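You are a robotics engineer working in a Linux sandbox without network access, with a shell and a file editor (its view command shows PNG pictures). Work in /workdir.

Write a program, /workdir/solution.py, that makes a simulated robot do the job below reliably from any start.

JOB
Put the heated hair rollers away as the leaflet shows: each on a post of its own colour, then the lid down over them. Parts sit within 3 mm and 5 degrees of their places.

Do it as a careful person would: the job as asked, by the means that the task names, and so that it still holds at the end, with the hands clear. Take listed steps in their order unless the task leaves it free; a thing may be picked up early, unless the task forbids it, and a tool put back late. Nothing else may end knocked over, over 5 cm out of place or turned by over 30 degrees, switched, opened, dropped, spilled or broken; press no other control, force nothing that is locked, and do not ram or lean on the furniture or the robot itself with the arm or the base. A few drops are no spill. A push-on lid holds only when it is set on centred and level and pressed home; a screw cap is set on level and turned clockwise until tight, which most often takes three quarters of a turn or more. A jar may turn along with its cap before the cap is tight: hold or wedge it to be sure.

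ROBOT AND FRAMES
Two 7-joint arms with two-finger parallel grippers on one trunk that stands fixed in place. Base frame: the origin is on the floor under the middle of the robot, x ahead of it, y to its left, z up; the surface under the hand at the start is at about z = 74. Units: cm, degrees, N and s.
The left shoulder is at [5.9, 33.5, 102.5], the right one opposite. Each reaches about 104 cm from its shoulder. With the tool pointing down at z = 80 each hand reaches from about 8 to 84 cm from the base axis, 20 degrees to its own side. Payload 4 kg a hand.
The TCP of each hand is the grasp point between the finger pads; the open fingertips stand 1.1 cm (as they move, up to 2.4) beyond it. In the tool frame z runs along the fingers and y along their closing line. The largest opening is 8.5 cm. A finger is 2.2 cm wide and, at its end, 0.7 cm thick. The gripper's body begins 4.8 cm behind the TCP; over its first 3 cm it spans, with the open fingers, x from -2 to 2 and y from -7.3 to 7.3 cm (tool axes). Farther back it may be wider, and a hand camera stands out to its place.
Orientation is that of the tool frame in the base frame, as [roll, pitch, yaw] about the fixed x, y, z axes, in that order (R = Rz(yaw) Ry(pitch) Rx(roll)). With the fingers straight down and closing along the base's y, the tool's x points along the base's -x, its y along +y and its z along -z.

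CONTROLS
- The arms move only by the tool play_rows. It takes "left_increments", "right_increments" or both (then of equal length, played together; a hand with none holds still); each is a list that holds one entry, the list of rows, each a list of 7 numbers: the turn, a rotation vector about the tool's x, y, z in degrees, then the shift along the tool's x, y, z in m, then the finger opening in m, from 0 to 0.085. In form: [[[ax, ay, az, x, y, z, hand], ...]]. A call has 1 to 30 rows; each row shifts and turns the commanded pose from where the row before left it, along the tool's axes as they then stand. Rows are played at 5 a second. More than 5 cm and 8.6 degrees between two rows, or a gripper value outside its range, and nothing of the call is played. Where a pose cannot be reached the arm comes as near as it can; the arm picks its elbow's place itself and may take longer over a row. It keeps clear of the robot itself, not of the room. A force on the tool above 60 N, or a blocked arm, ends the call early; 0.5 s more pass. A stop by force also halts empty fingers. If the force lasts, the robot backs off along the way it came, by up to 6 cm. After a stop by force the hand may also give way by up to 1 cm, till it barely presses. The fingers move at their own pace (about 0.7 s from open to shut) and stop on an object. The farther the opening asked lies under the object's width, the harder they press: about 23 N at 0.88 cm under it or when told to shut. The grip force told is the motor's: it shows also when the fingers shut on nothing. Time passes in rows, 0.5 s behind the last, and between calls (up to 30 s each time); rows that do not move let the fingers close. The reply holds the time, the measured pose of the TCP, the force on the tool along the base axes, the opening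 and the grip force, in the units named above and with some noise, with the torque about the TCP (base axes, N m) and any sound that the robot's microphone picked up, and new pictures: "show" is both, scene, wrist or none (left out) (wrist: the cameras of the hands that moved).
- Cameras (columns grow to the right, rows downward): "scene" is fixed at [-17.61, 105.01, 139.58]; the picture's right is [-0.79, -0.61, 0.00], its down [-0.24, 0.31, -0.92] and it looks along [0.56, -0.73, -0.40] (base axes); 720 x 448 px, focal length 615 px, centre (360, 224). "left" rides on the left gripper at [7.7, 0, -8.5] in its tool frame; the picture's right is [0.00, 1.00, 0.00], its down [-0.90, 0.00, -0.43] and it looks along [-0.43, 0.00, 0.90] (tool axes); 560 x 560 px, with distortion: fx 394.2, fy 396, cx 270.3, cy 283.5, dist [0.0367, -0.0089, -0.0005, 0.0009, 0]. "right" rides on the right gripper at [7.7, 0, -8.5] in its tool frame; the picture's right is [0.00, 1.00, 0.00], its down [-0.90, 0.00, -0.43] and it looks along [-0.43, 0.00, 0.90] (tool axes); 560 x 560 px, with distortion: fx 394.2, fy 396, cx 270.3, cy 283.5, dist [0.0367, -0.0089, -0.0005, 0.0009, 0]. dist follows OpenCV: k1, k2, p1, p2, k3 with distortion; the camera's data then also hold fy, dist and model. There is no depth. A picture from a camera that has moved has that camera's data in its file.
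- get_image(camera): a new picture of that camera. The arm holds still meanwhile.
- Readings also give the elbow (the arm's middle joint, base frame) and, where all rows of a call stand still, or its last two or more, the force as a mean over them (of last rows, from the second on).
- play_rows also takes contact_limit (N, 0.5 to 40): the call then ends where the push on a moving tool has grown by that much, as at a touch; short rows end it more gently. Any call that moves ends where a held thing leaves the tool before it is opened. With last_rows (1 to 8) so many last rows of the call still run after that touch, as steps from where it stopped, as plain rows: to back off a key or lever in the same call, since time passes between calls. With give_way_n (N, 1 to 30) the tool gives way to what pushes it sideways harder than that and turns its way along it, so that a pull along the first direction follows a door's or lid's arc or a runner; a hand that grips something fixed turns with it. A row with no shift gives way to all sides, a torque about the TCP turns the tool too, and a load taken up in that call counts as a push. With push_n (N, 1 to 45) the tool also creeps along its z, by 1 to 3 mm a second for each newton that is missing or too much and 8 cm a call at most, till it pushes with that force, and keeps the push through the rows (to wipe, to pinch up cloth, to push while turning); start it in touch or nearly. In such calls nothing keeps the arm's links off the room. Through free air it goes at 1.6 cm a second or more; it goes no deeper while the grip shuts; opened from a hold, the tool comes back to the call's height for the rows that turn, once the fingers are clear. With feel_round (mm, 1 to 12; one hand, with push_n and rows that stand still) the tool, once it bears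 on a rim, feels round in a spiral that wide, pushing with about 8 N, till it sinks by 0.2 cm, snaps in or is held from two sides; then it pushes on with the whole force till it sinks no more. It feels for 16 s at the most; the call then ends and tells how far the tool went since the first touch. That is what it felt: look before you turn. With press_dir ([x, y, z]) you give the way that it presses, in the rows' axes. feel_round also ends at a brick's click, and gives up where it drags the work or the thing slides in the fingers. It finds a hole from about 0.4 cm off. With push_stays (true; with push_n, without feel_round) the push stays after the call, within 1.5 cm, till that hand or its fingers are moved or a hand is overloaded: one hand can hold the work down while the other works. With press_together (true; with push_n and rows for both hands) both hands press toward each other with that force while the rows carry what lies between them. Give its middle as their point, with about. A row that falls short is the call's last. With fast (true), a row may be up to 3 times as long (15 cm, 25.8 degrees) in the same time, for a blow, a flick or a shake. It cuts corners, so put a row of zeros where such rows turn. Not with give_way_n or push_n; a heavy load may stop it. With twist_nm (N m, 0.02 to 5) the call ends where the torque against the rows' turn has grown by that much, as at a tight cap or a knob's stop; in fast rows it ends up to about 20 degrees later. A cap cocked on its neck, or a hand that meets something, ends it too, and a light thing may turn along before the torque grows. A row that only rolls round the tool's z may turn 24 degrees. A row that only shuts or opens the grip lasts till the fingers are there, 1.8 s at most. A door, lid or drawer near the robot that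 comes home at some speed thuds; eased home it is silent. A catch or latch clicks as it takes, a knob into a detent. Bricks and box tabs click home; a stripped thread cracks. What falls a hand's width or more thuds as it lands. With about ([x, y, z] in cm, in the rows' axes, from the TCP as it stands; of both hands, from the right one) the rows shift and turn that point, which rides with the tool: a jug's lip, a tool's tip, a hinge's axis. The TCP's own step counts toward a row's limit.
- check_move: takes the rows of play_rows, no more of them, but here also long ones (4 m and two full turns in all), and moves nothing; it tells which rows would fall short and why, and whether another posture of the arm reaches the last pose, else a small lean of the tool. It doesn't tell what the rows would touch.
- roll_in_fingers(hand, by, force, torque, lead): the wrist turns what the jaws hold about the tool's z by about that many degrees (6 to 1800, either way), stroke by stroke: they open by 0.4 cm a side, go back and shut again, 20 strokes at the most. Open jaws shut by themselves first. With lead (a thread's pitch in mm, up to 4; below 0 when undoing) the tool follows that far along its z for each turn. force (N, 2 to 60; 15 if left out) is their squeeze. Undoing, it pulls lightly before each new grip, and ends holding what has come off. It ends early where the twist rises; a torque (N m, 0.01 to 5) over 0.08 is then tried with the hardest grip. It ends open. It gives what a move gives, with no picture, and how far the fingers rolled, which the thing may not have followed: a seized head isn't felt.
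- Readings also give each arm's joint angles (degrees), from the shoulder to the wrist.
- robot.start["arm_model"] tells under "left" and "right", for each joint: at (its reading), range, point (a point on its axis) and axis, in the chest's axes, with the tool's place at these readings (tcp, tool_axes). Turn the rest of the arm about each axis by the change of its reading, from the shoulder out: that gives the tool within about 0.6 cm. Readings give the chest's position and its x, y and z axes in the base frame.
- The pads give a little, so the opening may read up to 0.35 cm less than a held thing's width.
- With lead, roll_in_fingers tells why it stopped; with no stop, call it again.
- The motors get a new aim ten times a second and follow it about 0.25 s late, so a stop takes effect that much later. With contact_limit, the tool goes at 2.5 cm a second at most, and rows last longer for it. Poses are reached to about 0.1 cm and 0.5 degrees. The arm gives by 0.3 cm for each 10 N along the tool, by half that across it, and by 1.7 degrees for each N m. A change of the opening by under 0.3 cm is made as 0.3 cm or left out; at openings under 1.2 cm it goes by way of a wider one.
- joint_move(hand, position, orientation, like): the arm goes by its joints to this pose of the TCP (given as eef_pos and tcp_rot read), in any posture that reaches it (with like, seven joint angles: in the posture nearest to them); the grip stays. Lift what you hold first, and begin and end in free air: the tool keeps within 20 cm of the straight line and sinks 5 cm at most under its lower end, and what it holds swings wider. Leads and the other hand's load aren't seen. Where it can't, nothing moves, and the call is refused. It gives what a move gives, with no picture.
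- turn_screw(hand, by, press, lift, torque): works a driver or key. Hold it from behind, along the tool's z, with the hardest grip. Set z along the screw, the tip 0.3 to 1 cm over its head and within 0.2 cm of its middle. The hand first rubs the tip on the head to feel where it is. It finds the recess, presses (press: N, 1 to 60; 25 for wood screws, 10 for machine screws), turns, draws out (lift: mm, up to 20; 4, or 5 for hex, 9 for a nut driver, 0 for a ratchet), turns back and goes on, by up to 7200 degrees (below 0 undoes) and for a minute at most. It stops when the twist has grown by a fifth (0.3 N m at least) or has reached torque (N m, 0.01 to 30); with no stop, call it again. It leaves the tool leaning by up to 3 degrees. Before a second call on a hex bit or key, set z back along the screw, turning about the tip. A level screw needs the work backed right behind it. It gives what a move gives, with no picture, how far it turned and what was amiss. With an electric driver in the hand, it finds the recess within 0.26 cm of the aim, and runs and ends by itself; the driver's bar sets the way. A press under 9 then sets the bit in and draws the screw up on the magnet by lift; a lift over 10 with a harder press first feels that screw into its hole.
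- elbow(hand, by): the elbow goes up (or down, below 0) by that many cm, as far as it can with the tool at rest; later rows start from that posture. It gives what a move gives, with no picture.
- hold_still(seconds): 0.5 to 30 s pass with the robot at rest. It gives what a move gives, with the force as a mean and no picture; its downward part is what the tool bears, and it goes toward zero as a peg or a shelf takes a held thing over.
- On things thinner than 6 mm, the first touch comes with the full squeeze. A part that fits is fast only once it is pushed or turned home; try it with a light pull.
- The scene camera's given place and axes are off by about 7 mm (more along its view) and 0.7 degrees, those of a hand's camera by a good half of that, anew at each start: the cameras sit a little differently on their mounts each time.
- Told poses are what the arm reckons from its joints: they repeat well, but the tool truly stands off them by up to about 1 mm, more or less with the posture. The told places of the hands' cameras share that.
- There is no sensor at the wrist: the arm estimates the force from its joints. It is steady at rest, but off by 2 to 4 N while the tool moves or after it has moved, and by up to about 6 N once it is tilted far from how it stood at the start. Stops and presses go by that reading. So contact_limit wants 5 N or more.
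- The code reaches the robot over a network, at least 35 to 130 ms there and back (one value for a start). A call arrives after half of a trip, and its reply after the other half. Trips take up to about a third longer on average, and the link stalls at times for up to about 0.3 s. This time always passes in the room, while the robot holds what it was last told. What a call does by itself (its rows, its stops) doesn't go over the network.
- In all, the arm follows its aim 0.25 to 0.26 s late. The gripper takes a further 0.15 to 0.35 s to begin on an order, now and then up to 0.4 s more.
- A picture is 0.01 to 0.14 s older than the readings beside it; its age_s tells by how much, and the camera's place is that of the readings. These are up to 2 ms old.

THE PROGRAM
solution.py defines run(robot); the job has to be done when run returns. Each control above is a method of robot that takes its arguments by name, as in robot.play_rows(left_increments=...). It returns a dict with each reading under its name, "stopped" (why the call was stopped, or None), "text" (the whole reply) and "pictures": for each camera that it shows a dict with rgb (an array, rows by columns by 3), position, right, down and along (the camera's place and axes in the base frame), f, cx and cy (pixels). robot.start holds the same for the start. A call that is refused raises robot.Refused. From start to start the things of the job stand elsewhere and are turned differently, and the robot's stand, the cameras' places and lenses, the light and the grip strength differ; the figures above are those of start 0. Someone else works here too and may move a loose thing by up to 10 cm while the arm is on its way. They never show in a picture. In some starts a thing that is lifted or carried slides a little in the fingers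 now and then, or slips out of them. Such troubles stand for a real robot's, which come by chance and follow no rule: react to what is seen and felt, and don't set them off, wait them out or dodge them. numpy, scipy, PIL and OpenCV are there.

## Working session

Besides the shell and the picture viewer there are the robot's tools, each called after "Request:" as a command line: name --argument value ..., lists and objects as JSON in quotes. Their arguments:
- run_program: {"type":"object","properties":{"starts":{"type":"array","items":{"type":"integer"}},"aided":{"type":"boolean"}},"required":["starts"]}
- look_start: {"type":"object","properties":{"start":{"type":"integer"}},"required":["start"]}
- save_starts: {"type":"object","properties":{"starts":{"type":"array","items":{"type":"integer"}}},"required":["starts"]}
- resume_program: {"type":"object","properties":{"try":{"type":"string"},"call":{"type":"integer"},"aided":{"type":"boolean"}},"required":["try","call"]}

Start 0 reads:
time: 0.0
left_eef_pos: [50.59, 19.87, 105.37]
left_tcp_rot: [180.0, 0.0, -179.9]
left_wrist_force: [0.0, 0.0, 0.0]
left_moment: [0.0, 0.0, 0.0]
left_opening: 8.53
left_finger_force: 0.1
left_joint angles: [-11.7, 28.2, -46.5, 76.9, 20.2, 83.2, 146.3]
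left_elbow: [24.9, 37.69, 139.81]
right_eef_pos: [46.02, -28.91, 102.65]
right_tcp_rot: [180.0, 0.1, -180.0]
right_wrist_force: [0.0, 0.0, 0.0]
right_moment: [0.0, 0.0, 0.0]
right_opening: 8.53
right_finger_force: 0.1
right_joint angles: [-43.0, 38.8, -85.6, 92.2, 38.9, 85.5, 135.1]
right_elbow: [24.21, -51.51, 135.68]
chest position: [-0.01, 0.01, 102.48]
chest axes: [[1.0, 0.0004, 0.0], [-0.0004, 1.0, 0.0], [0.0, 0.0, 1.0]]
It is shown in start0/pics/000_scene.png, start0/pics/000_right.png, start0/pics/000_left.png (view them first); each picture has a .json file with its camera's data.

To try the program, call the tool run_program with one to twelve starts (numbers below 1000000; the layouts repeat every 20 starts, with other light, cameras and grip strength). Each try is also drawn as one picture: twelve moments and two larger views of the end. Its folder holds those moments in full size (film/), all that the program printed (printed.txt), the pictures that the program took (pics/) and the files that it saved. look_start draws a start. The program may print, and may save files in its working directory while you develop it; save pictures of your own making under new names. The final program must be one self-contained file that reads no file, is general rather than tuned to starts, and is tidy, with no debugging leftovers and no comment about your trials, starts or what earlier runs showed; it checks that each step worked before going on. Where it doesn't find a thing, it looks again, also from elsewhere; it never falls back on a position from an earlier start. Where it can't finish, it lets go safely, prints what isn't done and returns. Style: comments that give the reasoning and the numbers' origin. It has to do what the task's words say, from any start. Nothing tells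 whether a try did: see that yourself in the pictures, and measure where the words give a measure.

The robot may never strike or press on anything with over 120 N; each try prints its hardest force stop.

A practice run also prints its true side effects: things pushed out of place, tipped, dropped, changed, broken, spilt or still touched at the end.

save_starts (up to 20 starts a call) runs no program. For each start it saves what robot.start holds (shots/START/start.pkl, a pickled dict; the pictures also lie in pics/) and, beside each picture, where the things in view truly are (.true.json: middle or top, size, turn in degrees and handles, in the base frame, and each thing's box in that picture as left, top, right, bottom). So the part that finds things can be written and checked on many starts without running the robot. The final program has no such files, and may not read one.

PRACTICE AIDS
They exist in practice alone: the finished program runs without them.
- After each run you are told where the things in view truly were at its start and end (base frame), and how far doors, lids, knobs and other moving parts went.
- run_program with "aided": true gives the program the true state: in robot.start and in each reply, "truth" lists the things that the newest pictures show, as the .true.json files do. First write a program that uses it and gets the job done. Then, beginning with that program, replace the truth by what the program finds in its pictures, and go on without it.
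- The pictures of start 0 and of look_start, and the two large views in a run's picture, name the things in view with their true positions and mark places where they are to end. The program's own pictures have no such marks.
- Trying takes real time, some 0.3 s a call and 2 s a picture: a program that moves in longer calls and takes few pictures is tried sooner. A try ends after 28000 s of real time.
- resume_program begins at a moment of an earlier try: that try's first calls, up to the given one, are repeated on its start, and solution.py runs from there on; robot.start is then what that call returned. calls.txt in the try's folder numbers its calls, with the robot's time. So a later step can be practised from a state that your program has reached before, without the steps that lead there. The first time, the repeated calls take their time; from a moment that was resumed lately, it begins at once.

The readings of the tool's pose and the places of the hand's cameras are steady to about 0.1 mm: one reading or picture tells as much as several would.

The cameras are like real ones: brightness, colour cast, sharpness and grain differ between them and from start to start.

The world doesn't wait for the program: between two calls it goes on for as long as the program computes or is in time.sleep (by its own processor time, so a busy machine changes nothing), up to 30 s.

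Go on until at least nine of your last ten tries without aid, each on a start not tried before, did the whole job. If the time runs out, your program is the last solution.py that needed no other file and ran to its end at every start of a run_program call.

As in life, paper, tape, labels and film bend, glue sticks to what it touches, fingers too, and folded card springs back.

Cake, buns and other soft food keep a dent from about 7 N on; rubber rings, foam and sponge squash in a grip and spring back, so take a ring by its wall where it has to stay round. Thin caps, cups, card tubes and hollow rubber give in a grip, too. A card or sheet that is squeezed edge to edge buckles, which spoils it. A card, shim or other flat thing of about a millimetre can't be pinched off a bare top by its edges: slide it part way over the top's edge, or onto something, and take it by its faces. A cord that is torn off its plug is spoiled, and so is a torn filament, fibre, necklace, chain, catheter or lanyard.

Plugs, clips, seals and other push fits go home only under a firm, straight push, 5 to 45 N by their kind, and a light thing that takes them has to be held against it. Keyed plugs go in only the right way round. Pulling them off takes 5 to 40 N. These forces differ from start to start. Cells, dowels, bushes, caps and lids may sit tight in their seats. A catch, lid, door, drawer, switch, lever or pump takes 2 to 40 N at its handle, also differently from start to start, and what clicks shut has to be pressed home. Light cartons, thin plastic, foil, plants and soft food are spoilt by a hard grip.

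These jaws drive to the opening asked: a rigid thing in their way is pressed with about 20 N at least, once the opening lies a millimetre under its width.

```bash
cd /workdir; ls -laR . | head -50; for f in start0/pics/*.json; do echo $f; cat $f; echo; done; nproc; python3 -c "import cv2, numpy, scipy; print(cv2.__version__, numpy.__version__, scipy.__version__)"
```

```text
.:
total 16
drwxr-xr-x  4 agent agent 4096 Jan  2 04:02 .
drwxr-xr-x 22 root  root  4096 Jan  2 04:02 ..
drwxr-xr-x  2 agent agent 4096 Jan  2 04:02 pics
drwxr-xr-x  3 agent agent 4096 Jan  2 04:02 start0

./pics:
total 8
drwxr-xr-x 2 agent agent 4096 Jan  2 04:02 .
drwxr-xr-x 4 agent agent 4096 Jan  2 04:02 ..

./start0:
total 12
drwxr-xr-x 3 agent agent 4096 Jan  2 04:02 .
drwxr-xr-x 4 agent agent 4096 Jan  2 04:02 ..
drwxr-xr-x 2 agent agent 4096 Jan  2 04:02 pics

./start0/pics:
total 1444
drwxr-xr-x 2 agent agent   4096 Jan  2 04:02 .
drwxr-xr-x 3 agent agent   4096 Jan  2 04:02 ..
-rw-r--r-- 1 agent agent    272 Jan  1  1970 000_left.json
-rw-r--r-- 1 agent agent 437935 Jan  1  1970 000_left.png
-rw-r--r-- 1 agent agent    272 Jan  1  1970 000_right.json
-rw-r--r-- 1 agent agent 459824 Jan  1  1970 000_right.png
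-rw-r--r-- 1 agent agent    198 Jan  1  1970 000_scene.json
-rw-r--r-- 1 agent agent 553195 Jan  1  1970 000_scene.png
start0/pics/000_left.json
{"position": [42.85, 19.96, 113.75], "right": [-0.0013, 1.0, 0.0001], "down": [0.9025, 0.0011, 0.4308], "along": [0.4308, 0.0007, -0.9025], "f": 394.2, "cx": 270.3, "cy": 283.5, "fy": 396.0, "dist": [0.0367, -0.0089, -0.0005, 0.0009, 0], "model": "radial", "age_s": 0.038}
start0/pics/000_right.json
{"position": [38.38, -29.01, 111.16], "right": [-0.001, 1.0, 0.0014], "down": [0.9022, 0.0003, 0.4315], "along": [0.4315, 0.0016, -0.9022], "f": 394.2, "cx": 270.3, "cy": 283.5, "fy": 396.0, "dist": [0.0367, -0.0089, -0.0005, 0.0009, 0], "model": "radial", "age_s": 0.025}
start0/pics/000_scene.json
{"position": [-17.61, 105.01, 139.58], "right": [-0.7911, -0.6117, 0.0], "down": [-0.2434, 0.3148, -0.9174], "along": [0.5612, -0.7257, -0.398], "f": 615.4, "cx": 360.0, "cy": 224.0, "age_s": 0.039}
2
4.12.0 2.3.5 1.16.1
```

View /workdir/start0/pics/000_scene.png

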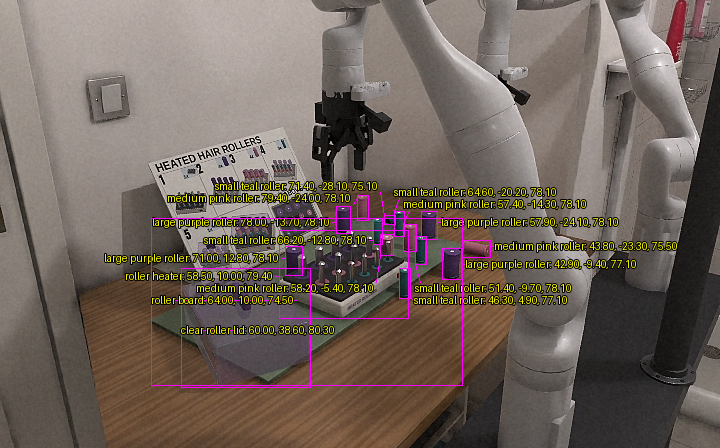

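View /workdir/start0/pics/000_right.png

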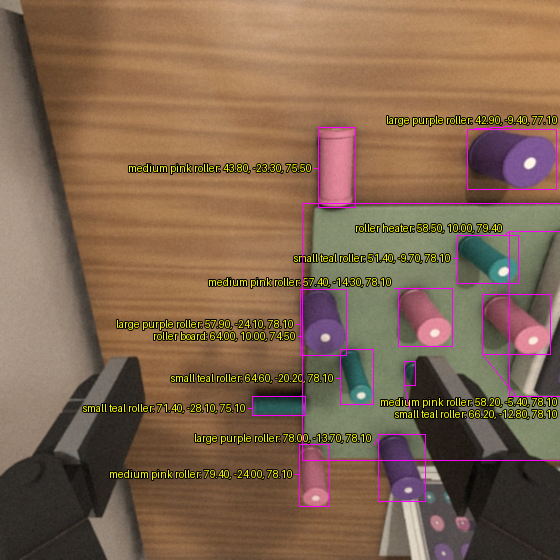

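View /workdir/start0/pics/000_left.png

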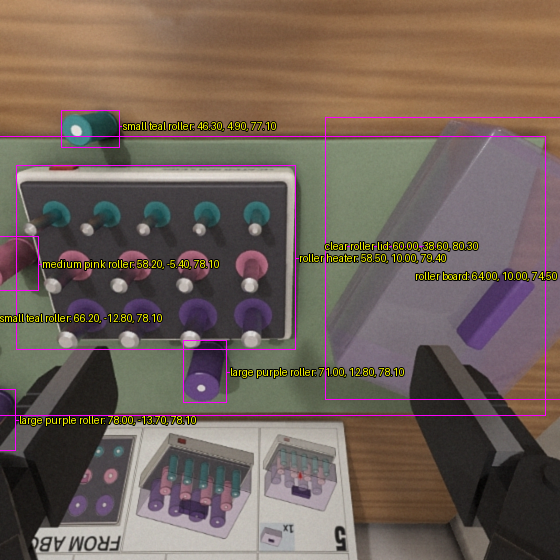

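Request:
save_starts --starts '[0,1,2,3,4,5,6,7,8,9,10,11,12,13,14,15,16,17,18,19]'

```text
shots/0: start.pkl, pics/000_scene.true.json, pics/000_right.true.json, pics/000_left.true.json
shots/1: start.pkl, pics/000_scene.true.json, pics/000_right.true.json, pics/000_left.true.json
shots/2: start.pkl, pics/000_scene.true.json, pics/000_right.true.json, pics/000_left.true.json
shots/3: start.pkl, pics/000_scene.true.json, pics/000_right.true.json, pics/000_left.true.json
shots/4: start.pkl, pics/000_scene.true.json, pics/000_right.true.json, pics/000_left.true.json
shots/5: start.pkl, pics/000_scene.true.json, pics/000_right.true.json, pics/000_left.true.json
shots/6: start.pkl, pics/000_scene.true.json, pics/000_right.true.json, pics/000_left.true.json
shots/7: start.pkl, pics/000_scene.true.json, pics/000_right.true.json, pics/000_left.true.json
shots/8: start.pkl, pics/000_scene.true.json, pics/000_right.true.json, pics/000_left.true.json
shots/9: start.pkl, pics/000_scene.true.json, pics/000_right.true.json, pics/000_left.true.json
shots/10: start.pkl, pics/000_scene.true.json, pics/000_right.true.json, pics/000_left.true.json
shots/11: start.pkl, pics/000_scene.true.json, pics/000_right.true.json, pics/000_left.true.json
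shots/12: start.pkl, pics/000_scene.true.json, pics/000_right.true.json, pics/000_left.true.json
shots/13: start.pkl, pics/000_scene.true.json, pics/000_right.true.json, pics/000_left.true.json
shots/14: start.pkl, pics/000_scene.true.json, pics/000_right.true.json, pics/000_left.true.json
shots/15: start.pkl, pics/000_scene.true.json, pics/000_right.true.json, pics/000_left.true.json
shots/16: start.pkl, pics/000_scene.true.json, pics/000_right.true.json, pics/000_left.true.json
shots/17: start.pkl, pics/000_scene.true.json, pics/000_right.true.json, pics/000_left.true.json
shots/18: start.pkl, pics/000_scene.true.json, pics/000_right.true.json, pics/000_left.true.json
shots/19: start.pkl, pics/000_scene.true.json, pics/000_right.true.json, pics/000_left.true.json
```

```bash
cd /workdir; ls -R shots/0; cat shots/0/pics/000_scene.true.json; echo; python3 -c "
import pickle
s=pickle.load(open('shots/0/start.pkl','rb'))
for k,v in s.items():
    if k=='pictures':
        for c,p in v.items(): print(c,{a:(b if a!='rgb' else b.shape) for a,b in p.items()})
    else: print(k,':',v)
"
```

```text
shots/0:
pics
start.pkl

shots/0/pics:
000_left.json
000_left.png
000_left.true.json
000_right.json
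000_right.png
000_right.true.json
000_scene.json
000_scene.png
000_scene.true.json
{"time_s": 0.0, "things": [{"name": "roller heater", "centre": [58.5, 10.0, 79.4], "size": [24.4, 17.4, 8.8], "yaw": -90.0, "tilt": 0, "foot_top_z": [75.0, 83.8], "box": [279, 230, 408, 318]}, {"name": "large purple roller", "centre": [42.9, -9.4, 77.1], "size": [3.8, 3.8, 6.2], "yaw": 111.0, "tilt": 0, "foot_top_z": [74.0, 80.2], "box": [442, 248, 461, 279]}, {"name": "large purple roller", "centre": [57.9, -24.1, 78.1], "size": [3.8, 3.8, 6.2], "yaw": -102.0, "tilt": 0, "foot_top_z": [75.0, 81.2], "box": [421, 211, 437, 239]}, {"name": "large purple roller", "centre": [78.0, -13.7, 78.1], "size": [3.8, 3.8, 6.2], "yaw": -166.0, "tilt": 0, "foot_top_z": [75.0, 81.2], "box": [336, 206, 350, 233]}, {"name": "large purple roller", "centre": [71.0, 12.8, 78.1], "size": [3.8, 3.8, 6.2], "yaw": -64.0, "tilt": 0, "foot_top_z": [75.0, 81.2], "box": [285, 246, 302, 275]}, {"name": "medium pink roller", "centre": [43.8, -23.3, 75.5], "size": [3.0, 3.0, 6.2], "yaw": 3.0, "tilt": 89, "foot_top_z": [73.9, 77.0], "box": [462, 240, 490, 257]}, {"name": "medium pink roller", "centre": [57.4, -14.3, 78.1], "size": [3.0, 3.0, 6.2], "yaw": -90.0, "tilt": 0, "foot_top_z": [75.0, 81.2], "box": [403, 224, 416, 251]}, {"name": "medium pink roller", "centre": [79.4, -24.0, 78.1], "size": [3.0, 3.0, 6.2], "yaw": -4.0, "tilt": 0, "foot_top_z": [75.0, 81.2], "box": [357, 195, 368, 220]}, {"name": "medium pink roller", "centre": [58.2, -5.4, 78.1], "size": [3.0, 3.0, 6.2], "yaw": -7.0, "tilt": 0, "foot_top_z": [75.0, 81.2], "box": [380, 234, 393, 255]}, {"name": "small teal roller", "centre": [51.4, -9.7, 78.1], "size": [2.3, 2.3, 6.2], "yaw": 139.0, "tilt": 0, "foot_top_z": [75.0, 81.2], "box": [415, 236, 426, 264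]}, {"name": "small teal roller", "centre": [46.3, 4.9, 77.1], "size": [2.3, 2.3, 6.2], "yaw": 14.0, "tilt": 0, "foot_top_z": [74.0, 80.2], "box": [399, 268, 410, 298]}, {"name": "small teal roller", "centre": [64.6, -20.2, 78.1], "size": [2.3, 2.3, 6.2], "yaw": -179.0, "tilt": 0, "foot_top_z": [75.0, 81.2], "box": [394, 211, 404, 236]}, {"name": "small teal roller", "centre": [66.2, -12.8, 78.1], "size": [2.3, 2.3, 6.2], "yaw": -107.0, "tilt": 0, "foot_top_z": [75.0, 81.2], "box": [373, 218, 382, 244]}, {"name": "small teal roller", "centre": [71.4, -28.1, 75.1], "size": [2.3, 2.3, 6.2], "yaw": -178.0, "tilt": 90, "foot_top_z": [73.9, 76.4], "box": [384, 215, 395, 224]}, {"name": "clear roller lid", "centre": [60.0, 38.6, 80.3], "size": [23.8, 16.8, 10.6], "yaw": 155.0, "tilt": 0, "foot_top_z": [75.0, 85.6], "box": [181, 268, 310, 387]}, {"name": "roller board", "centre": [64.0, 10.0, 74.5], "size": [70.0, 33.0, 1.0], "yaw": -90.0, "tilt": 0, "foot_top_z": [74.0, 75.0], "box": [151, 218, 462, 385]}]}
stopped : None
text : time: 0.0
left_eef_pos: [50.59, 19.87, 105.37]
left_tcp_rot: [180.0, 0.0, -179.9]
left_wrist_force: [0.0, 0.0, 0.0]
left_moment: [0.0, 0.0, 0.0]
left_opening: 8.53
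left_finger_force: 0.1
left_joint angles: [-11.7, 28.2, -46.5, 76.9, 20.2, 83.2, 146.3]
left_elbow: [24.9, 37.69, 139.81]
right_eef_pos: [46.02, -28.91, 102.65]
right_tcp_rot: [180.0, 0.1, -180.0]
right_wrist_force: [0.0, 0.0, 0.0]
right_moment: [0.0, 0.0, 0.0]
right_opening: 8.53
right_finger_force: 0.1
right_joint angles: [-43.0, 38.8, -85.6, 92.2, 38.9, 85.5, 135.1]
right_elbow: [24.21, -51.51, 135.68]
chest position: [-0.01, 0.01, 102.48]
chest axes: [[1.0, 0.0004, 0.0], [-0.0004, 1.0, 0.0], [0.0, 0.0, 1.0]]
time : 0.0
left_eef_pos : [50.59, 19.87, 105.37]
left_tcp_rot : [180.0, 0.0, -179.9]
left_wrist_force : [0.0, 0.0, 0.0]
left_moment : [0.0, 0.0, 0.0]
left_opening : 8.53
left_finger_force : 0.1
left_joint angles : [-11.7, 28.2, -46.5, 76.9, 20.2, 83.2, 146.3]
left_elbow : [24.9, 37.69, 139.81]
right_eef_pos : [46.02, -28.91, 102.65]
right_tcp_rot : [180.0, 0.1, -180.0]
right_wrist_force : [0.0, 0.0, 0.0]
right_moment : [0.0, 0.0, 0.0]
right_opening : 8.53
right_finger_force : 0.1
right_joint angles : [-43.0, 38.8, -85.6, 92.2, 38.9, 85.5, 135.1]
right_elbow : [24.21, -51.51, 135.68]
chest position : [-0.01, 0.01, 102.48]
chest axes : [[1.0, 0.0004, 0.0], [-0.0004, 1.0, 0.0], [0.0, 0.0, 1.0]]
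scene {'position': array([-17.61, 105.01, 139.58]), 'right': array([-0.7911, -0.6117,  0.    ]), 'down': array([-0.2434,  0.3148, -0.9174]), 'along': array([ 0.5612, -0.7257, -0.398 ]), 'f': 615.4, 'cx': 360.0, 'cy': 224.0, 'age_s': 0.039, 'rgb': (448, 720, 3)}
right {'position': array([ 38.38, -29.01, 111.16]), 'right': array([-0.001 ,  1.    ,  0.0014]), 'down': array([9.022e-01, 3.000e-04, 4.315e-01]), 'along': array([ 0.4315,  0.0016, -0.9022]), 'f': 394.2, 'cx': 270.3, 'cy': 283.5, 'fy': 396.0, 'dist': array([ 0.0367, -0.0089, -0.0005,  0.0009,  0.    ]), 'model': 'radial', 'age_s': 0.025, 'rgb': (560, 560, 3)}
left {'position': array([ 42.85,  19.96, 113.75]), 'right': array([-1.3e-03,  1.0e+00,  1.0e-04]), 'down': array([0.9025, 0.0011, 0.4308]), 'along': array([ 4.308e-01,  7.000e-04, -9.025e-01]), 'f': 394.2, 'cx': 270.3, 'cy': 283.5, 'fy': 396.0, 'dist': array([ 0.0367, -0.0089, -0.0005,  0.0009,  0.    ]), 'model': 'radial', 'age_s': 0.038, 'rgb': (560, 560, 3)}
arm_model : {'left': {'at': [-11.7, 28.2, -46.47, 76.91, 20.17, 83.25, 146.34], 'range': [[-175.0, 175.0], [-126.0, 126.0], [-175.0, 175.0], [2.0, 145.0], [-175.0, 175.0], [-117.0, 117.0], [-175.0, 175.0]], 'point': [[6.0, 33.0, -12.84], [5.89, 33.53, 0.0], [15.5, 36.17, 18.54], [24.92, 37.67, 37.3], [41.85, 25.7, 35.07], [50.6, 19.86, 33.83], [50.59, 19.84, 17.08]], 'axis': [[0.0, 0.0, -1.0], [-0.2028, 0.9792, 0.0], [0.4628, 0.0958, 0.8813], [0.486, 0.804, -0.3426], [0.827, -0.5499, -0.1174], [0.5537, 0.8327, -0.0002], [0.0, -0.0003, -1.0]], 'slides': [False, False, False, False, False, False, False], 'tcp': [50.59, 19.83, 2.88], 'tool_axes': [[-1.0, -0.0006, 0.0], [-0.0006, 1.0, -0.0003], [0.0, -0.0003, -1.0]]}, 'right': {'at': [-43.01, 38.84, -85.61, 92.21, 38.85, 85.46, 135.05], 'range': [[-175.0,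 175.0], [-126.0, 126.0], [-175.0, 175.0], [2.0, 145.0], [-175.0, 175.0], [-117.0, 117.0], [-175.0, 175.0]], 'point': [[6.0, -33.0, -12.84], [5.63, -33.39, 0.0], [14.85, -42.86, 16.39], [24.17, -51.48, 33.17], [38.54, -36.43, 31.94], [46.0, -28.95, 31.12], [46.01, -28.93, 14.37]], 'axis': [[0.0, 0.0, 1.0], [0.6821, 0.7313, 0.0], [-0.4586, 0.4278, -0.7789], [-0.5157, 0.5857, 0.6253], [-0.7055, -0.7044, 0.078], [-0.7066, 0.7076, -0.0002], [-0.001, -0.0008, 1.0]], 'slides': [False, False, False, False, False, False, False], 'tcp': [46.02, -28.92, 0.17], 'tool_axes': [[-1.0, -0.0002, -0.001], [-0.0002, 1.0, 0.0008], [0.001, 0.0008, -1.0]]}}
```

```bash
cd /workdir; mkdir -p dev view; cat > dev/summ.py <<'EOF'
import json,pickle,sys
for s in range(20):
    st=pickle.load(open(f'shots/{s}/start.pkl','rb'))
    th={}
    alls=[]
    for c in ['scene','left','right']:
        for t in json.load(open(f'shots/{s}/pics/000_{c}.true.json'))['things']:
            k=(t['name'],tuple(t['centre']))
            th.setdefault(k,t).setdefault('cams',[]).append(c[0])
    print('== start',s,'L',st['left_eef_pos'],'R',st['right_eef_pos'],'chest',st['chest position'],'scene',st['pictures']['scene']['position'], st['pictures']['left']['f'])
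    for k,t in sorted(th.items()):
        print('  %-22s %-22s size %-18s yaw %6.0f tilt %3d  %s %s'%(t['name'],t['centre'],t['size'],t['yaw'],t['tilt'],t['foot_top_z'],''.join(t['cams'])), {a:b for a,b in t.items() if a not in('name','centre','size','yaw','tilt','foot_top_z','cams','box')} or '')
EOF
python3 dev/summ.py > view/summ.txt; wc view/summ.txt; head -110 view/summ.txt
```

```text
  339  5804 37908 view/summ.txt
== start 0 L [50.59, 19.87, 105.37] R [46.02, -28.91, 102.65] chest [-0.01, 0.01, 102.48] scene [-17.61 105.01 139.58] 394.2
  clear roller lid       [60.0, 38.6, 80.3]     size [23.8, 16.8, 10.6] yaw    155 tilt   0  [75.0, 85.6] slr 
  large purple roller    [42.9, -9.4, 77.1]     size [3.8, 3.8, 6.2]    yaw    111 tilt   0  [74.0, 80.2] slr 
  large purple roller    [57.9, -24.1, 78.1]    size [3.8, 3.8, 6.2]    yaw   -102 tilt   0  [75.0, 81.2] slr 
  large purple roller    [71.0, 12.8, 78.1]     size [3.8, 3.8, 6.2]    yaw    -64 tilt   0  [75.0, 81.2] slr 
  large purple roller    [78.0, -13.7, 78.1]    size [3.8, 3.8, 6.2]    yaw   -166 tilt   0  [75.0, 81.2] slr 
  medium pink roller     [43.8, -23.3, 75.5]    size [3.0, 3.0, 6.2]    yaw      3 tilt  89  [73.9, 77.0] slr 
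  medium pink roller     [57.4, -14.3, 78.1]    size [3.0, 3.0, 6.2]    yaw    -90 tilt   0  [75.0, 81.2] slr 
  medium pink roller     [58.2, -5.4, 78.1]     size [3.0, 3.0, 6.2]    yaw     -7 tilt   0  [75.0, 81.2] slr 
  medium pink roller     [79.4, -24.0, 78.1]    size [3.0, 3.0, 6.2]    yaw     -4 tilt   0  [75.0, 81.2] slr 
  roller board           [64.0, 10.0, 74.5]     size [70.0, 33.0, 1.0]  yaw    -90 tilt   0  [74.0, 75.0] slr 
  roller heater          [58.5, 10.0, 79.4]     size [24.4, 17.4, 8.8]  yaw    -90 tilt   0  [75.0, 83.8] slr 
  small teal roller      [46.3, 4.9, 77.1]      size [2.3, 2.3, 6.2]    yaw     14 tilt   0  [74.0, 80.2] slr 
  small teal roller      [51.4, -9.7, 78.1]     size [2.3, 2.3, 6.2]    yaw    139 tilt   0  [75.0, 81.2] slr 
  small teal roller      [64.6, -20.2, 78.1]    size [2.3, 2.3, 6.2]    yaw   -179 tilt   0  [75.0, 81.2] slr 
  small teal roller      [66.2, -12.8, 78.1]    size [2.3, 2.3, 6.2]    yaw   -107 tilt   0  [75.0, 81.2] slr 
  small teal roller      [71.4, -28.1, 75.1]    size [2.3, 2.3, 6.2]    yaw   -178 tilt  90  [73.9, 76.4] slr 
== start 1 L [52.37, 34.6, 102.02] R [51.77, -16.45, 102.16] chest [0.01, -0.01, 102.48] scene [ 35.86   5.27 186.37] 394.2
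  clear roller lid       [62.5, 49.3, 80.3]     size [23.8, 16.8, 10.6] yaw    133 tilt   0  [75.0, 85.6] slr 
  large purple roller    [43.7, 9.1, 77.1]      size [3.8, 3.8, 6.2]    yaw      8 tilt   0  [74.0, 80.2] slr 
  large purple roller    [47.1, -25.0, 75.9]    size [3.8, 3.8, 6.2]    yaw    172 tilt  90  [73.2, 78.5] slr 
  large purple roller    [64.1, -24.9, 75.9]    size [3.8, 3.8, 6.2]    yaw    177 tilt  90  [73.6, 78.1] slr 
  large purple roller    [78.7, 13.9, 78.1]     size [3.8, 3.8, 6.2]    yaw    173 tilt   0  [75.0, 81.2] slr 
  medium pink roller     [48.0, 18.2, 78.1]     size [3.0, 3.0, 6.2]    yaw     36 tilt   0  [75.0, 81.2] slr 
  medium pink roller     [50.9, -10.9, 78.1]    size [3.0, 3.0, 6.2]    yaw     68 tilt   0  [75.0, 81.2] slr 
  medium pink roller     [67.9, -11.5, 78.1]    size [3.0, 3.0, 6.2]    yaw   -123 tilt   0  [75.0, 81.2] slr 
  medium pink roller     [79.2, -12.2, 78.1]    size [3.0, 3.0, 6.2]    yaw   -102 tilt   0  [75.0, 81.2] slr 
  roller board           [64.0, 15.0, 74.5]     size [70.0, 33.0, 1.0]  yaw    -90 tilt   0  [74.0, 75.0] slr 
  roller heater          [61.8, 20.8, 79.4]     size [24.4, 17.4, 8.8]  yaw    -85 tilt   0  [75.0, 83.8] slr 
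  small teal roller      [50.2, 1.4, 78.1]      size [2.3, 2.3, 6.2]    yaw   -134 tilt   0  [75.0, 81.2] slr 
  small teal roller      [50.9, -4.2, 78.1]     size [2.3, 2.3, 6.2]    yaw    151 tilt   0  [75.0, 81.2] slr 
  small teal roller      [58.8, 3.1, 78.1]      size [2.3, 2.3, 6.2]    yaw    107 tilt   0  [75.0, 81.2] slr 
  small teal roller      [76.8, 19.6, 78.1]     size [2.3, 2.3, 6.2]    yaw   -158 tilt   0  [75.0, 81.2] slr 
  small teal roller      [78.0, -18.5, 78.1]    size [2.3, 2.3, 6.2]    yaw    -94 tilt   0  [75.0, 81.2] slr 
== start 2 L [51.75, 16.59, 101.59] R [47.67, -26.14, 105.6] chest [0.0, 0.0, 102.49] scene [ 25.91   3.58 178.89] 394.2
  clear roller lid       [65.0, 33.9, 80.3]     size [23.8, 16.8, 10.6] yaw   -107 tilt   0  [75.0, 85.6] slr 
  large purple roller    [42.4, 4.3, 75.9]      size [3.8, 3.8, 6.2]    yaw     78 tilt  89  [73.4, 78.3] slr 
  large purple roller    [57.4, -28.5, 78.1]    size [3.8, 3.8, 6.2]    yaw     22 tilt   0  [75.0, 81.2] slr 
  large purple roller    [68.9, -32.0, 77.1]    size [3.8, 3.8, 6.2]    yaw    114 tilt   0  [74.0, 80.2] slr 
  large purple roller    [77.1, 11.9, 78.1]     size [3.8, 3.8, 6.2]    yaw     80 tilt   0  [75.0, 81.2] slr 
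  medium pink roller     [44.1, -14.6, 77.1]    size [3.0, 3.0, 6.2]    yaw    150 tilt   0  [74.0, 80.2] slr 
  medium pink roller     [53.2, -13.8, 78.1]    size [3.0, 3.0, 6.2]    yaw     31 tilt   0  [75.0, 81.2] slr 
  medium pink roller     [60.0, -10.7, 78.1]    size [3.0, 3.0, 6.2]    yaw    -61 tilt   0  [75.0, 81.2] slr 
  medium pink roller     [75.7, -22.3, 78.1]    size [3.0, 3.0, 6.2]    yaw     99 tilt   0  [75.0, 81.2] slr 
  roller board           [64.0, 5.0, 74.5]      size [70.0, 33.0, 1.0]  yaw    -90 tilt   0  [74.0, 75.0] slr 
  roller heater          [58.5, 5.0, 79.4]      size [24.4, 17.4, 8.8]  yaw    -90 tilt   0  [75.0, 83.8] slr 
  small teal roller      [49.2, -20.6, 78.1]    size [2.3, 2.3, 6.2]    yaw     57 tilt   0  [75.0, 81.2] slr 
  small teal roller      [49.8, -33.2, 75.1]    size [2.3, 2.3, 6.2]    yaw   -174 tilt  90  [73.5, 76.7] slr 
  small teal roller      [62.5, -17.0, 78.1]    size [2.3, 2.3, 6.2]    yaw    117 tilt   0  [75.0, 81.2] slr 
  small teal roller      [76.6, -14.1, 78.1]    size [2.3, 2.3, 6.2]    yaw     50 tilt   0  [75.0, 81.2] slr 
  small teal roller      [83.8, -21.7, 75.1]    size [2.3, 2.3, 6.2]    yaw     -4 tilt  89  [73.9, 76.3] slr 
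== start 3 L [42.61, 17.27, 111.02] R [48.91, -23.68, 103.5] chest [0.01, -0.0, 102.46] scene [ 43.31  16.48 184.28] 394.2
  clear roller lid       [69.9, 42.2, 80.3]     size [23.8, 16.8, 10.6] yaw    -87 tilt   0  [75.0, 85.6] slr 
  large purple roller    [61.5, 0.9, 78.1]      size [3.8, 3.8, 6.2]    yaw     -5 tilt   0  [75.0, 81.2] slr 
  large purple roller    [62.2, -29.8, 75.9]    size [3.8, 3.8, 6.2]    yaw     83 tilt  89  [73.9, 77.8] slr 
  large purple roller    [75.1, 0.4, 78.1]      size [3.8, 3.8, 6.2]    yaw     16 tilt   0  [75.0, 81.2] slr 
  large purple roller    [81.7, -24.7, 78.1]    size [3.8, 3.8, 6.2]    yaw   -107 tilt   0  [75.0, 81.2] slr 
  medium pink roller     [54.6, -23.7, 78.1]    size [3.0, 3.0, 6.2]    yaw    -57 tilt   0  [75.0, 81.2] slr 
  medium pink roller     [60.6, -17.9, 78.1]    size [3.0, 3.0, 6.2]    yaw   -170 tilt   0  [75.0, 81.2] slr 
  medium pink roller     [64.4, -6.3, 78.1]     size [3.0, 3.0, 6.2]    yaw    -93 tilt   0  [75.0, 81.2] slr 
  medium pink roller     [88.6, -14.1, 75.5]    size [3.0, 3.0, 6.2]    yaw     90 tilt  89  [73.5, 77.4] slr 
  roller heater          [63.5, 17.5, 79.4]     size [24.4, 17.4, 8.8]  yaw   -172 tilt   0  [75.0, 83.8] slr 
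  small teal roller      [49.7, -7.1, 77.1]     size [2.3, 2.3, 6.2]    yaw   -117 tilt   0  [74.0, 80.2] slr 
  small teal roller      [50.9, -11.1, 77.1]    size [2.3, 2.3, 6.2]    yaw     97 tilt   0  [74.0, 80.2] slr 
  small teal roller      [65.9, -20.5, 78.1]    size [2.3, 2.3, 6.2]    yaw    133 tilt   0  [75.0, 81.2] slr 
  small teal roller      [70.6, -23.3, 78.1]    size [2.3, 2.3, 6.2]    yaw   -149 tilt   0  [75.0, 81.2] slr 
  small teal roller      [74.0, -12.2, 78.1]    size [2.3, 2.3, 6.2]    yaw    -87 tilt   0  [75.0, 81.2] slr 
== start 4 L [41.91, 18.95, 111.31] R [50.02, -21.34, 101.11] chest [-0.01, 0.0, 102.46] scene [3.5200e+01 7.0000e-02 1.8675e+02] 394.2
  clear roller lid       [58.3, 39.9, 80.3]     size [23.8, 16.8, 10.6] yaw     88 tilt   0  [75.0, 85.6] slr 
  large purple roller    [45.0, 6.1, 77.1]      size [3.8, 3.8, 6.2]    yaw     66 tilt   0  [74.0, 80.2] slr 
  large purple roller    [48.2, -18.6, 78.1]    size [3.8, 3.8, 6.2]    yaw    169 tilt   0  [75.0, 81.2] slr 
  large purple roller    [64.9, -15.9, 78.1]    size [3.8, 3.8, 6.2]    yaw    162 tilt   0  [75.0, 81.2] slr 
  large purple roller    [73.5, -2.8, 78.1]     size [3.8, 3.8, 6.2]    yaw   -179 tilt   0  [75.0, 81.2] slr 
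  medium pink roller     [44.0, -7.2, 77.1]     size [3.0, 3.0, 6.2]    yaw     46 tilt   0  [74.0, 80.2] slr 
  medium pink roller     [50.2, -24.4, 78.1]    size [3.0, 3.0, 6.2]    yaw     35 tilt   0  [75.0, 81.2] slr 
  medium pink roller     [70.8, -23.3, 78.1]    size [3.0, 3.0, 6.2]    yaw     66 tilt   0  [75.0, 81.2] slr 
  medium pink roller     [76.3, -24.2, 78.1]    size [3.0, 3.0, 6.2]    yaw    164 tilt   0  [75.0, 81.2] slr 
  roller board           [64.0, 10.0, 74.5]     size [70.0, 33.0, 1.0]  yaw    -90 tilt   0  [74.0, 75.0] slr 
  roller heater          [58.5, 10.0, 79.4]     size [24.4, 17.4, 8.8]  yaw    -90 tilt   0  [75.0, 83.8] slr 
  small teal roller      [42.1, -2.1, 77.1]     size [2.3, 2.3, 6.2]    yaw     64 tilt   0  [74.0, 80.2] slr 
  small teal roller      [57.5, -23.2, 78.1]    size [2.3, 2.3, 6.2]    yaw   -117 tilt   0  [75.0, 81.2] slr 
  small teal roller      [58.8, -16.3, 78.1]    size [2.3, 2.3, 6.2]    yaw     28 tilt   0  [75.0, 81.2] slr 
  small teal roller      [76.2, -15.5, 78.1]    size [2.3, 2.3, 6.2]    yaw    141 tilt   0  [75.0, 81.2] slr 
  small teal roller      [78.8, 18.6, 78.1]     size [2.3, 2.3, 6.2]    yaw    -36 tilt   0  [75.0, 81.2] slr 
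== start 5 L [45.37, 7.17, 107.87] R [48.62, -39.61, 104.65] chest [0.01, 0.01, 102.49] scene [ 22.68 -17.72 175.26] 394.2
  clear roller lid       [59.5, 36.5, 80.3]     size [23.8, 16.8, 10.6] yaw      6 tilt   0  [75.0, 85.6] slr 
  large purple roller    [44.6, -0.3, 77.1]     size [3.8, 3.8, 6.2]    yaw     58 tilt   0  [74.0, 80.2] slr 
  large purple roller    [50.7, -19.4, 78.1]    size [3.8, 3.8, 6.2]    yaw      7 tilt   0  [75.0, 81.2] slr 
  large purple roller    [71.3, 12.4, 78.1]     size [3.8, 3.8, 6.2]    yaw    125 tilt   0  [75.0, 81.2] slr 
  large purple roller    [72.6, -20.4, 78.1]    size [3.8, 3.8, 6.2]    yaw    -40 tilt   0  [75.0, 81.2] slr 
  medium pink roller     [50.8, -34.2, 75.5]    size [3.0, 3.0, 6.2]    yaw     -6 tilt  90  [73.4, 77.6] slr 
  medium pink roller     [58.8, -34.3, 75.5]    size [3.0, 3.0, 6.2]    yaw   -173 tilt  89  [73.5, 77.4] slr 
  medium pink roller     [72.9, -28.3, 78.1]    size [3.0, 3.0, 6.2]    yaw    -22 tilt   0  [75.0, 81.2] slr 
  medium pink roller     [78.0, -26.7, 78.1]    size [3.0, 3.0, 6.2]    yaw   -167 tilt   0  [75.0, 81.2] slr 
  roller board           [64.0, 5.0, 74.5]      size [70.0, 33.0, 1.0]  yaw    -90 tilt   0  [74.0, 75.0] slr 
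  roller heater          [58.5, 5.0, 79.4]      size [24.4, 17.4, 8.8]  yaw    -90 tilt   0  [75.0, 83.8] slr 
  small teal roller      [44.3, -8.6, 75.1]     size [2.3, 2.3, 6.2]    yaw    -86 tilt  90  [73.5, 76.7] slr 
  small teal roller      [45.0, -16.8, 77.1]    size [2.3, 2.3, 6.2]    yaw     51 tilt   0  [74.0, 80.2] slr 
  small teal roller      [59.4, -23.2, 78.1]    size [2.3, 2.3, 6.2]    yaw     28 tilt   0  [75.0, 81.2] slr 
  small teal roller      [73.4, -11.8, 78.1]    size [2.3, 2.3, 6.2]    yaw    129 tilt   0  [75.0, 81.2] slr 
  small teal roller      [78.4, -21.5, 78.1]    size [2.3, 2.3, 6.2]    yaw   -114 tilt   0  [75.0, 81.2] slr 
== start 6 L [46.77, 27.7, 104.36] R [44.56, -11.35, 110.11] chest [0.0, -0.01, 102.48] scene [ 30.14  24.67 183.49] 394.2
  clear roller lid       [63.9, 54.1, 80.3]     size [23.8, 16.8, 10.6] yaw   -109 tilt   0  [75.0, 85.6] slr 
  large purple roller    [44.1, 4.5, 77.1]      size [3.8, 3.8, 6.2]    yaw    -35 tilt   0  [74.0, 80.2] slr 
  large purple roller    [57.5, -10.1, 78.1]    size [3.8, 3.8, 6.2]    yaw     -8 tilt   0  [75.0, 81.2] slr 
  large purple roller    [64.0, -4.3, 78.1]     size [3.8, 3.8, 6.2]    yaw    -90 tilt   0  [75.0, 81.2] slr 
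  large purple roller    [72.4, 20.8, 78.1]     size [3.8, 3.8, 6.2]    yaw    -66 tilt   0  [75.0, 81.2] slr 
  medium pink roller     [43.6, -3.2, 77.1]     size [3.0, 3.0, 6.2]    yaw   -168 tilt   0  [74.0, 80.2] slr 
  medium pink roller     [50.7, -18.9, 75.5]    size [3.0, 3.0, 6.2]    yaw      4 tilt  89  [73.5, 77.4] slr 
  medium pink roller     [65.6, -18.1, 75.5]    size [3.0, 3.0, 6.2]    yaw      0 tilt  89  [73.5, 77.4] slr 
```

```bash
cd /workdir; cat > dev/mont.py <<'EOF'
import pickle,sys,numpy as np,cv2
def get(s,c):
    return pickle.load(open(f'shots/{s}/start.pkl','rb'))['pictures'][c]['rgb'][:,:,::-1].copy()
for k in range(0,20,4):
    rows=[]
    for s in range(k,k+4):
        a=get(s,'scene');b=get(s,'right');c=get(s,'left')
        b=cv2.resize(b,(448,448),interpolation=cv2.INTER_AREA);c=cv2.resize(c,(448,448),interpolation=cv2.INTER_AREA)
        r=np.hstack([a,b,c]);cv2.putText(r,str(s),(10,30),0,1,(0,255,255),2)
        rows.append(r)
    cv2.imwrite(f'view/m{k}.jpg',np.vstack(rows),[cv2.IMWRITE_JPEG_QUALITY,92])
EOF
python3 dev/mont.py
```

```text
(no output)
```

```bash
cd /workdir; sed -n '103,400p' view/summ.txt | grep -v "tilt   0.*\(xxx\)" | awk '{ if ($0 ~ /roller  /  && $0 ~ /tilt   0/ && $0 !~ /heater|board|lid/) next; print }' | cut -c1-140
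```

```text
  clear roller lid       [63.9, 54.1, 80.3]     size [23.8, 16.8, 10.6] yaw   -109 tilt   0  [75.0, 85.6] slr 
  medium pink roller     [50.7, -18.9, 75.5]    size [3.0, 3.0, 6.2]    yaw      4 tilt  89  [73.5, 77.4] slr 
  medium pink roller     [65.6, -18.1, 75.5]    size [3.0, 3.0, 6.2]    yaw      0 tilt  89  [73.5, 77.4] slr 
  roller board           [64.0, 20.0, 74.5]     size [70.0, 33.0, 1.0]  yaw    -90 tilt   0  [74.0, 75.0] slr 
  roller heater          [58.5, 20.0, 79.4]     size [24.4, 17.4, 8.8]  yaw    -90 tilt   0  [75.0, 83.8] slr 
  small teal roller      [53.9, -19.7, 75.1]    size [2.3, 2.3, 6.2]    yaw    -87 tilt  89  [73.9, 76.3] slr 
== start 7 L [52.95, 12.25, 102.72] R [45.77, -29.41, 108.89] chest [0.01, 0.02, 102.49] scene [  7.1   83.44 141.86] 394.2
  clear roller lid       [65.6, 39.1, 80.3]     size [23.8, 16.8, 10.6] yaw    102 tilt   0  [75.0, 85.6] slr 
  large purple roller    [42.9, -18.2, 75.9]    size [3.8, 3.8, 6.2]    yaw    -85 tilt  89  [73.4, 78.3] slr 
  medium pink roller     [57.0, -34.3, 75.5]    size [3.0, 3.0, 6.2]    yaw   -177 tilt  90  [73.4, 77.6] slr 
  medium pink roller     [78.7, -34.1, 75.5]    size [3.0, 3.0, 6.2]    yaw    176 tilt  90  [73.4, 77.6] slr 
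  roller board           [64.0, 5.0, 74.5]      size [70.0, 33.0, 1.0]  yaw    -90 tilt   0  [74.0, 75.0] slr 
  roller heater          [58.5, 5.0, 79.4]      size [24.4, 17.4, 8.8]  yaw    -90 tilt   0  [75.0, 83.8] slr 
== start 8 L [46.55, 28.01, 103.89] R [50.01, -21.31, 105.99] chest [-0.01, -0.01, 102.47] scene [ 26.91   3.98 183.32] 394.2
  clear roller lid       [62.3, 44.0, 80.3]     size [23.8, 16.8, 10.6] yaw    -58 tilt   0  [75.0, 85.6] slr 
  medium pink roller     [52.4, -23.9, 75.5]    size [3.0, 3.0, 6.2]    yaw     -4 tilt  90  [73.7, 77.2] slr 
  roller board           [64.0, 15.0, 74.5]     size [70.0, 33.0, 1.0]  yaw    -90 tilt   0  [74.0, 75.0] slr 
  roller heater          [58.5, 15.0, 79.4]     size [24.4, 17.4, 8.8]  yaw    -90 tilt   0  [75.0, 83.8] slr 
  small teal roller      [84.0, -15.6, 75.1]    size [2.3, 2.3, 6.2]    yaw     82 tilt  89  [73.6, 76.6] slr 
== start 9 L [43.24, 15.71, 105.71] R [41.99, -18.71, 111.09] chest [0.01, 0.02, 102.48] scene [ 32.85  15.51 182.58] 394.2
  clear roller lid       [61.9, 38.9, 80.3]     size [23.8, 16.8, 10.6] yaw   -174 tilt   0  [75.0, 85.6] slr 
  medium pink roller     [51.1, -33.6, 75.5]    size [3.0, 3.0, 6.2]    yaw      0 tilt  90  [73.4, 77.6] slr 
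  roller board           [64.0, 5.0, 74.5]      size [70.0, 33.0, 1.0]  yaw    -90 tilt   0  [74.0, 75.0] slr 
  roller heater          [62.2, 9.0, 79.4]      size [24.4, 17.4, 8.8]  yaw     71 tilt   0  [75.0, 83.8] slr 
  small teal roller      [43.8, -5.1, 75.1]     size [2.3, 2.3, 6.2]    yaw    -94 tilt  90  [73.6, 76.7] slr 
== start 10 L [51.34, 17.77, 100.6] R [48.49, -24.59, 101.92] chest [0.01, 0.0, 102.48] scene [ 18.71   8.15 182.12] 394.2
  clear roller lid       [63.1, 29.3, 80.3]     size [23.8, 16.8, 10.6] yaw    112 tilt   0  [75.0, 85.6] slr 
  medium pink roller     [44.1, -33.3, 75.5]    size [3.0, 3.0, 6.2]    yaw    -92 tilt  90  [73.4, 77.6] slr 
  medium pink roller     [68.5, -38.3, 75.5]    size [3.0, 3.0, 6.2]    yaw     -2 tilt  89  [73.5, 77.4] slr 
  roller board           [64.0, 0.0, 74.5]      size [70.0, 33.0, 1.0]  yaw    -90 tilt   0  [74.0, 75.0] slr 
  roller heater          [58.5, 0.0, 79.4]      size [24.4, 17.4, 8.8]  yaw    -90 tilt   0  [75.0, 83.8] slr 
  small teal roller      [43.2, -8.1, 75.1]     size [2.3, 2.3, 6.2]    yaw      0 tilt  89  [73.9, 76.3] slr 
== start 11 L [50.47, 20.29, 104.94] R [43.54, -14.87, 105.99] chest [-0.01, 0.02, 102.46] scene [ 34.19  16.74 187.07] 394.2
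  clear roller lid       [63.3, 47.4, 80.3]     size [23.8, 16.8, 10.6] yaw   -141 tilt   0  [75.0, 85.6] slr 
  large purple roller    [55.4, -24.8, 75.9]    size [3.8, 3.8, 6.2]    yaw    179 tilt  89  [73.4, 78.3] slr 
  medium pink roller     [68.6, -23.1, 75.5]    size [3.0, 3.0, 6.2]    yaw      1 tilt  90  [73.8, 77.2] slr 
  roller board           [64.0, 15.0, 74.5]     size [70.0, 33.0, 1.0]  yaw    -90 tilt   0  [74.0, 75.0] slr 
  roller heater          [58.5, 15.0, 79.4]     size [24.4, 17.4, 8.8]  yaw    -90 tilt   0  [75.0, 83.8] slr 
  small teal roller      [43.6, 3.9, 75.1]      size [2.3, 2.3, 6.2]    yaw    -91 tilt  89  [73.6, 76.6] slr 
== start 12 L [51.83, 16.29, 103.67] R [41.01, -20.79, 110.52] chest [0.02, -0.0, 102.47] scene [ 34.32  -7.31 182.69] 394.2
  clear roller lid       [64.3, 37.4, 80.3]     size [23.8, 16.8, 10.6] yaw    -20 tilt   0  [75.0, 85.6] slr 
  roller board           [64.0, 10.0, 74.5]     size [70.0, 33.0, 1.0]  yaw    -90 tilt   0  [74.0, 75.0] slr 
  roller heater          [58.5, 10.0, 79.4]     size [24.4, 17.4, 8.8]  yaw    -90 tilt   0  [75.0, 83.8] slr 
== start 13 L [47.63, 26.25, 101.85] R [50.56, -19.95, 101.39] chest [-0.0, 0.01, 102.47] scene [ 16.25   9.72 180.7 ] 394.2
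  clear roller lid       [63.6, 54.1, 80.3]     size [23.8, 16.8, 10.6] yaw     20 tilt   0  [75.0, 85.6] slr 
  large purple roller    [43.7, -11.2, 75.9]    size [3.8, 3.8, 6.2]    yaw    -93 tilt  90  [73.6, 78.1] slr 
  large purple roller    [65.5, -19.4, 75.9]    size [3.8, 3.8, 6.2]    yaw      0 tilt  90  [73.6, 78.1] slr 
  medium pink roller     [56.4, -18.9, 75.5]    size [3.0, 3.0, 6.2]    yaw   -171 tilt  89  [73.5, 77.4] slr 
  roller board           [64.0, 20.0, 74.5]     size [70.0, 33.0, 1.0]  yaw    -90 tilt   0  [74.0, 75.0] slr 
  roller heater          [64.0, 17.0, 79.4]     size [24.4, 17.4, 8.8]  yaw     14 tilt   0  [75.0, 83.8] slr 
== start 14 L [51.54, 17.21, 103.36] R [41.02, -20.84, 111.28] chest [0.0, 0.0, 102.48] scene [ 27.74  11.97 182.27] 394.2
  clear roller lid       [66.5, 50.6, 80.3]     size [23.8, 16.8, 10.6] yaw     34 tilt   0  [75.0, 85.6] slr 
  large purple roller    [70.0, -20.4, 75.9]    size [3.8, 3.8, 6.2]    yaw   -102 tilt  89  [73.9, 77.8] slr 
  roller board           [64.0, 20.0, 74.5]     size [70.0, 33.0, 1.0]  yaw    -90 tilt   0  [74.0, 75.0] slr 
  roller heater          [62.2, 20.3, 79.4]     size [24.4, 17.4, 8.8]  yaw    -22 tilt   0  [75.0, 83.8] slr 
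== start 15 L [45.31, 7.91, 106.76] R [49.04, -34.11, 101.52] chest [0.01, -0.0, 102.49] scene [ 37.06   0.36 185.23] 394.2
  clear roller lid       [65.1, 28.8, 80.3]     size [23.8, 16.8, 10.6] yaw    177 tilt   0  [75.0, 85.6] slr 
  medium pink roller     [64.4, -38.1, 75.5]    size [3.0, 3.0, 6.2]    yaw    180 tilt  89  [73.5, 77.4] slr 
  roller board           [64.0, 0.0, 74.5]      size [70.0, 33.0, 1.0]  yaw    -90 tilt   0  [74.0, 75.0] slr 
  roller heater          [58.5, 0.0, 79.4]      size [24.4, 17.4, 8.8]  yaw    -90 tilt   0  [75.0, 83.8] slr 
  small teal roller      [83.9, -28.6, 75.1]    size [2.3, 2.3, 6.2]    yaw    -85 tilt  90  [73.5, 76.7] slr 
== start 16 L [45.79, 29.27, 107.43] R [44.06, -13.16, 110.01] chest [-0.01, -0.01, 102.49] scene [ 37.14  21.7  187.4 ] 394.2
  clear roller lid       [66.8, 39.5, 80.3]     size [23.8, 16.8, 10.6] yaw    102 tilt   0  [75.0, 85.6] slr 
  large purple roller    [53.7, -30.1, 75.9]    size [3.8, 3.8, 6.2]    yaw    175 tilt  90  [73.2, 78.5] slr 
  medium pink roller     [83.6, -23.9, 75.5]    size [3.0, 3.0, 6.2]    yaw     90 tilt  90  [73.5, 77.5] slr 
  roller board           [64.0, 10.0, 74.5]     size [70.0, 33.0, 1.0]  yaw    -90 tilt   0  [74.0, 75.0] slr 
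  roller heater          [58.5, 10.0, 79.4]     size [24.4, 17.4, 8.8]  yaw    -90 tilt   0  [75.0, 83.8] slr 
  small teal roller      [70.0, -28.1, 75.1]    size [2.3, 2.3, 6.2]    yaw     -1 tilt  90  [73.8, 76.5] slr 
== start 17 L [41.87, 19.03, 110.61] R [51.33, -17.76, 102.38] chest [-0.01, -0.0, 102.47] scene [ 39.2    8.9  185.11] 394.2
  clear roller lid       [62.5, 35.5, 80.3]     size [23.8, 16.8, 10.6] yaw      0 tilt   0  [75.0, 85.6] slr 
  roller board           [64.0, 10.0, 74.5]     size [70.0, 33.0, 1.0]  yaw    -90 tilt   0  [74.0, 75.0] slr 
  roller heater          [58.5, 10.0, 79.4]     size [24.4, 17.4, 8.8]  yaw    -90 tilt   0  [75.0, 83.8] slr 
== start 18 L [45.35, 7.47, 110.69] R [45.79, -29.32, 105.62] chest [-0.02, -0.01, 102.48] scene [ 14.24  -2.78 215.41] 394.2
  clear roller lid       [69.3, 31.9, 80.3]     size [23.8, 16.8, 10.6] yaw    -83 tilt   0  [75.0, 85.6] slr 
  roller board           [64.0, 5.0, 74.5]      size [70.0, 33.0, 1.0]  yaw    -90 tilt   0  [74.0, 75.0] slr 
  roller heater          [61.2, 4.7, 79.4]      size [24.4, 17.4, 8.8]  yaw    157 tilt   0  [75.0, 83.8] slr 
== start 19 L [53.08, 11.59, 101.77] R [41.36, -20.13, 108.85] chest [-0.0, 0.02, 102.46] scene [ 39.91  -9.35 182.14] 394.2
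  clear roller lid       [60.0, 39.3, 80.3]     size [23.8, 16.8, 10.6] yaw     36 tilt   0  [75.0, 85.6] slr 
  large purple roller    [42.6, -2.4, 75.9]     size [3.8, 3.8, 6.2]    yaw      1 tilt  89  [73.9, 77.8] slr 
  large purple roller    [56.7, -28.2, 75.9]    size [3.8, 3.8, 6.2]    yaw     -1 tilt  89  [73.4, 78.3] slr 
  medium pink roller     [44.3, -20.4, 75.5]    size [3.0, 3.0, 6.2]    yaw   -176 tilt  89  [73.9, 77.0] slr 
  roller board           [64.0, 10.0, 74.5]     size [70.0, 33.0, 1.0]  yaw    -90 tilt   0  [74.0, 75.0] slr 
  roller heater          [58.5, 10.0, 79.4]     size [24.4, 17.4, 8.8]  yaw    -90 tilt   0  [75.0, 83.8] slr 
  small teal roller      [43.5, -13.0, 75.1]    size [2.3, 2.3, 6.2]    yaw     91 tilt  90  [73.8, 76.4] slr 
  small teal roller      [51.6, -29.1, 75.1]    size [2.3, 2.3, 6.2]    yaw    -87 tilt  89  [73.9, 76.3] slr 
```

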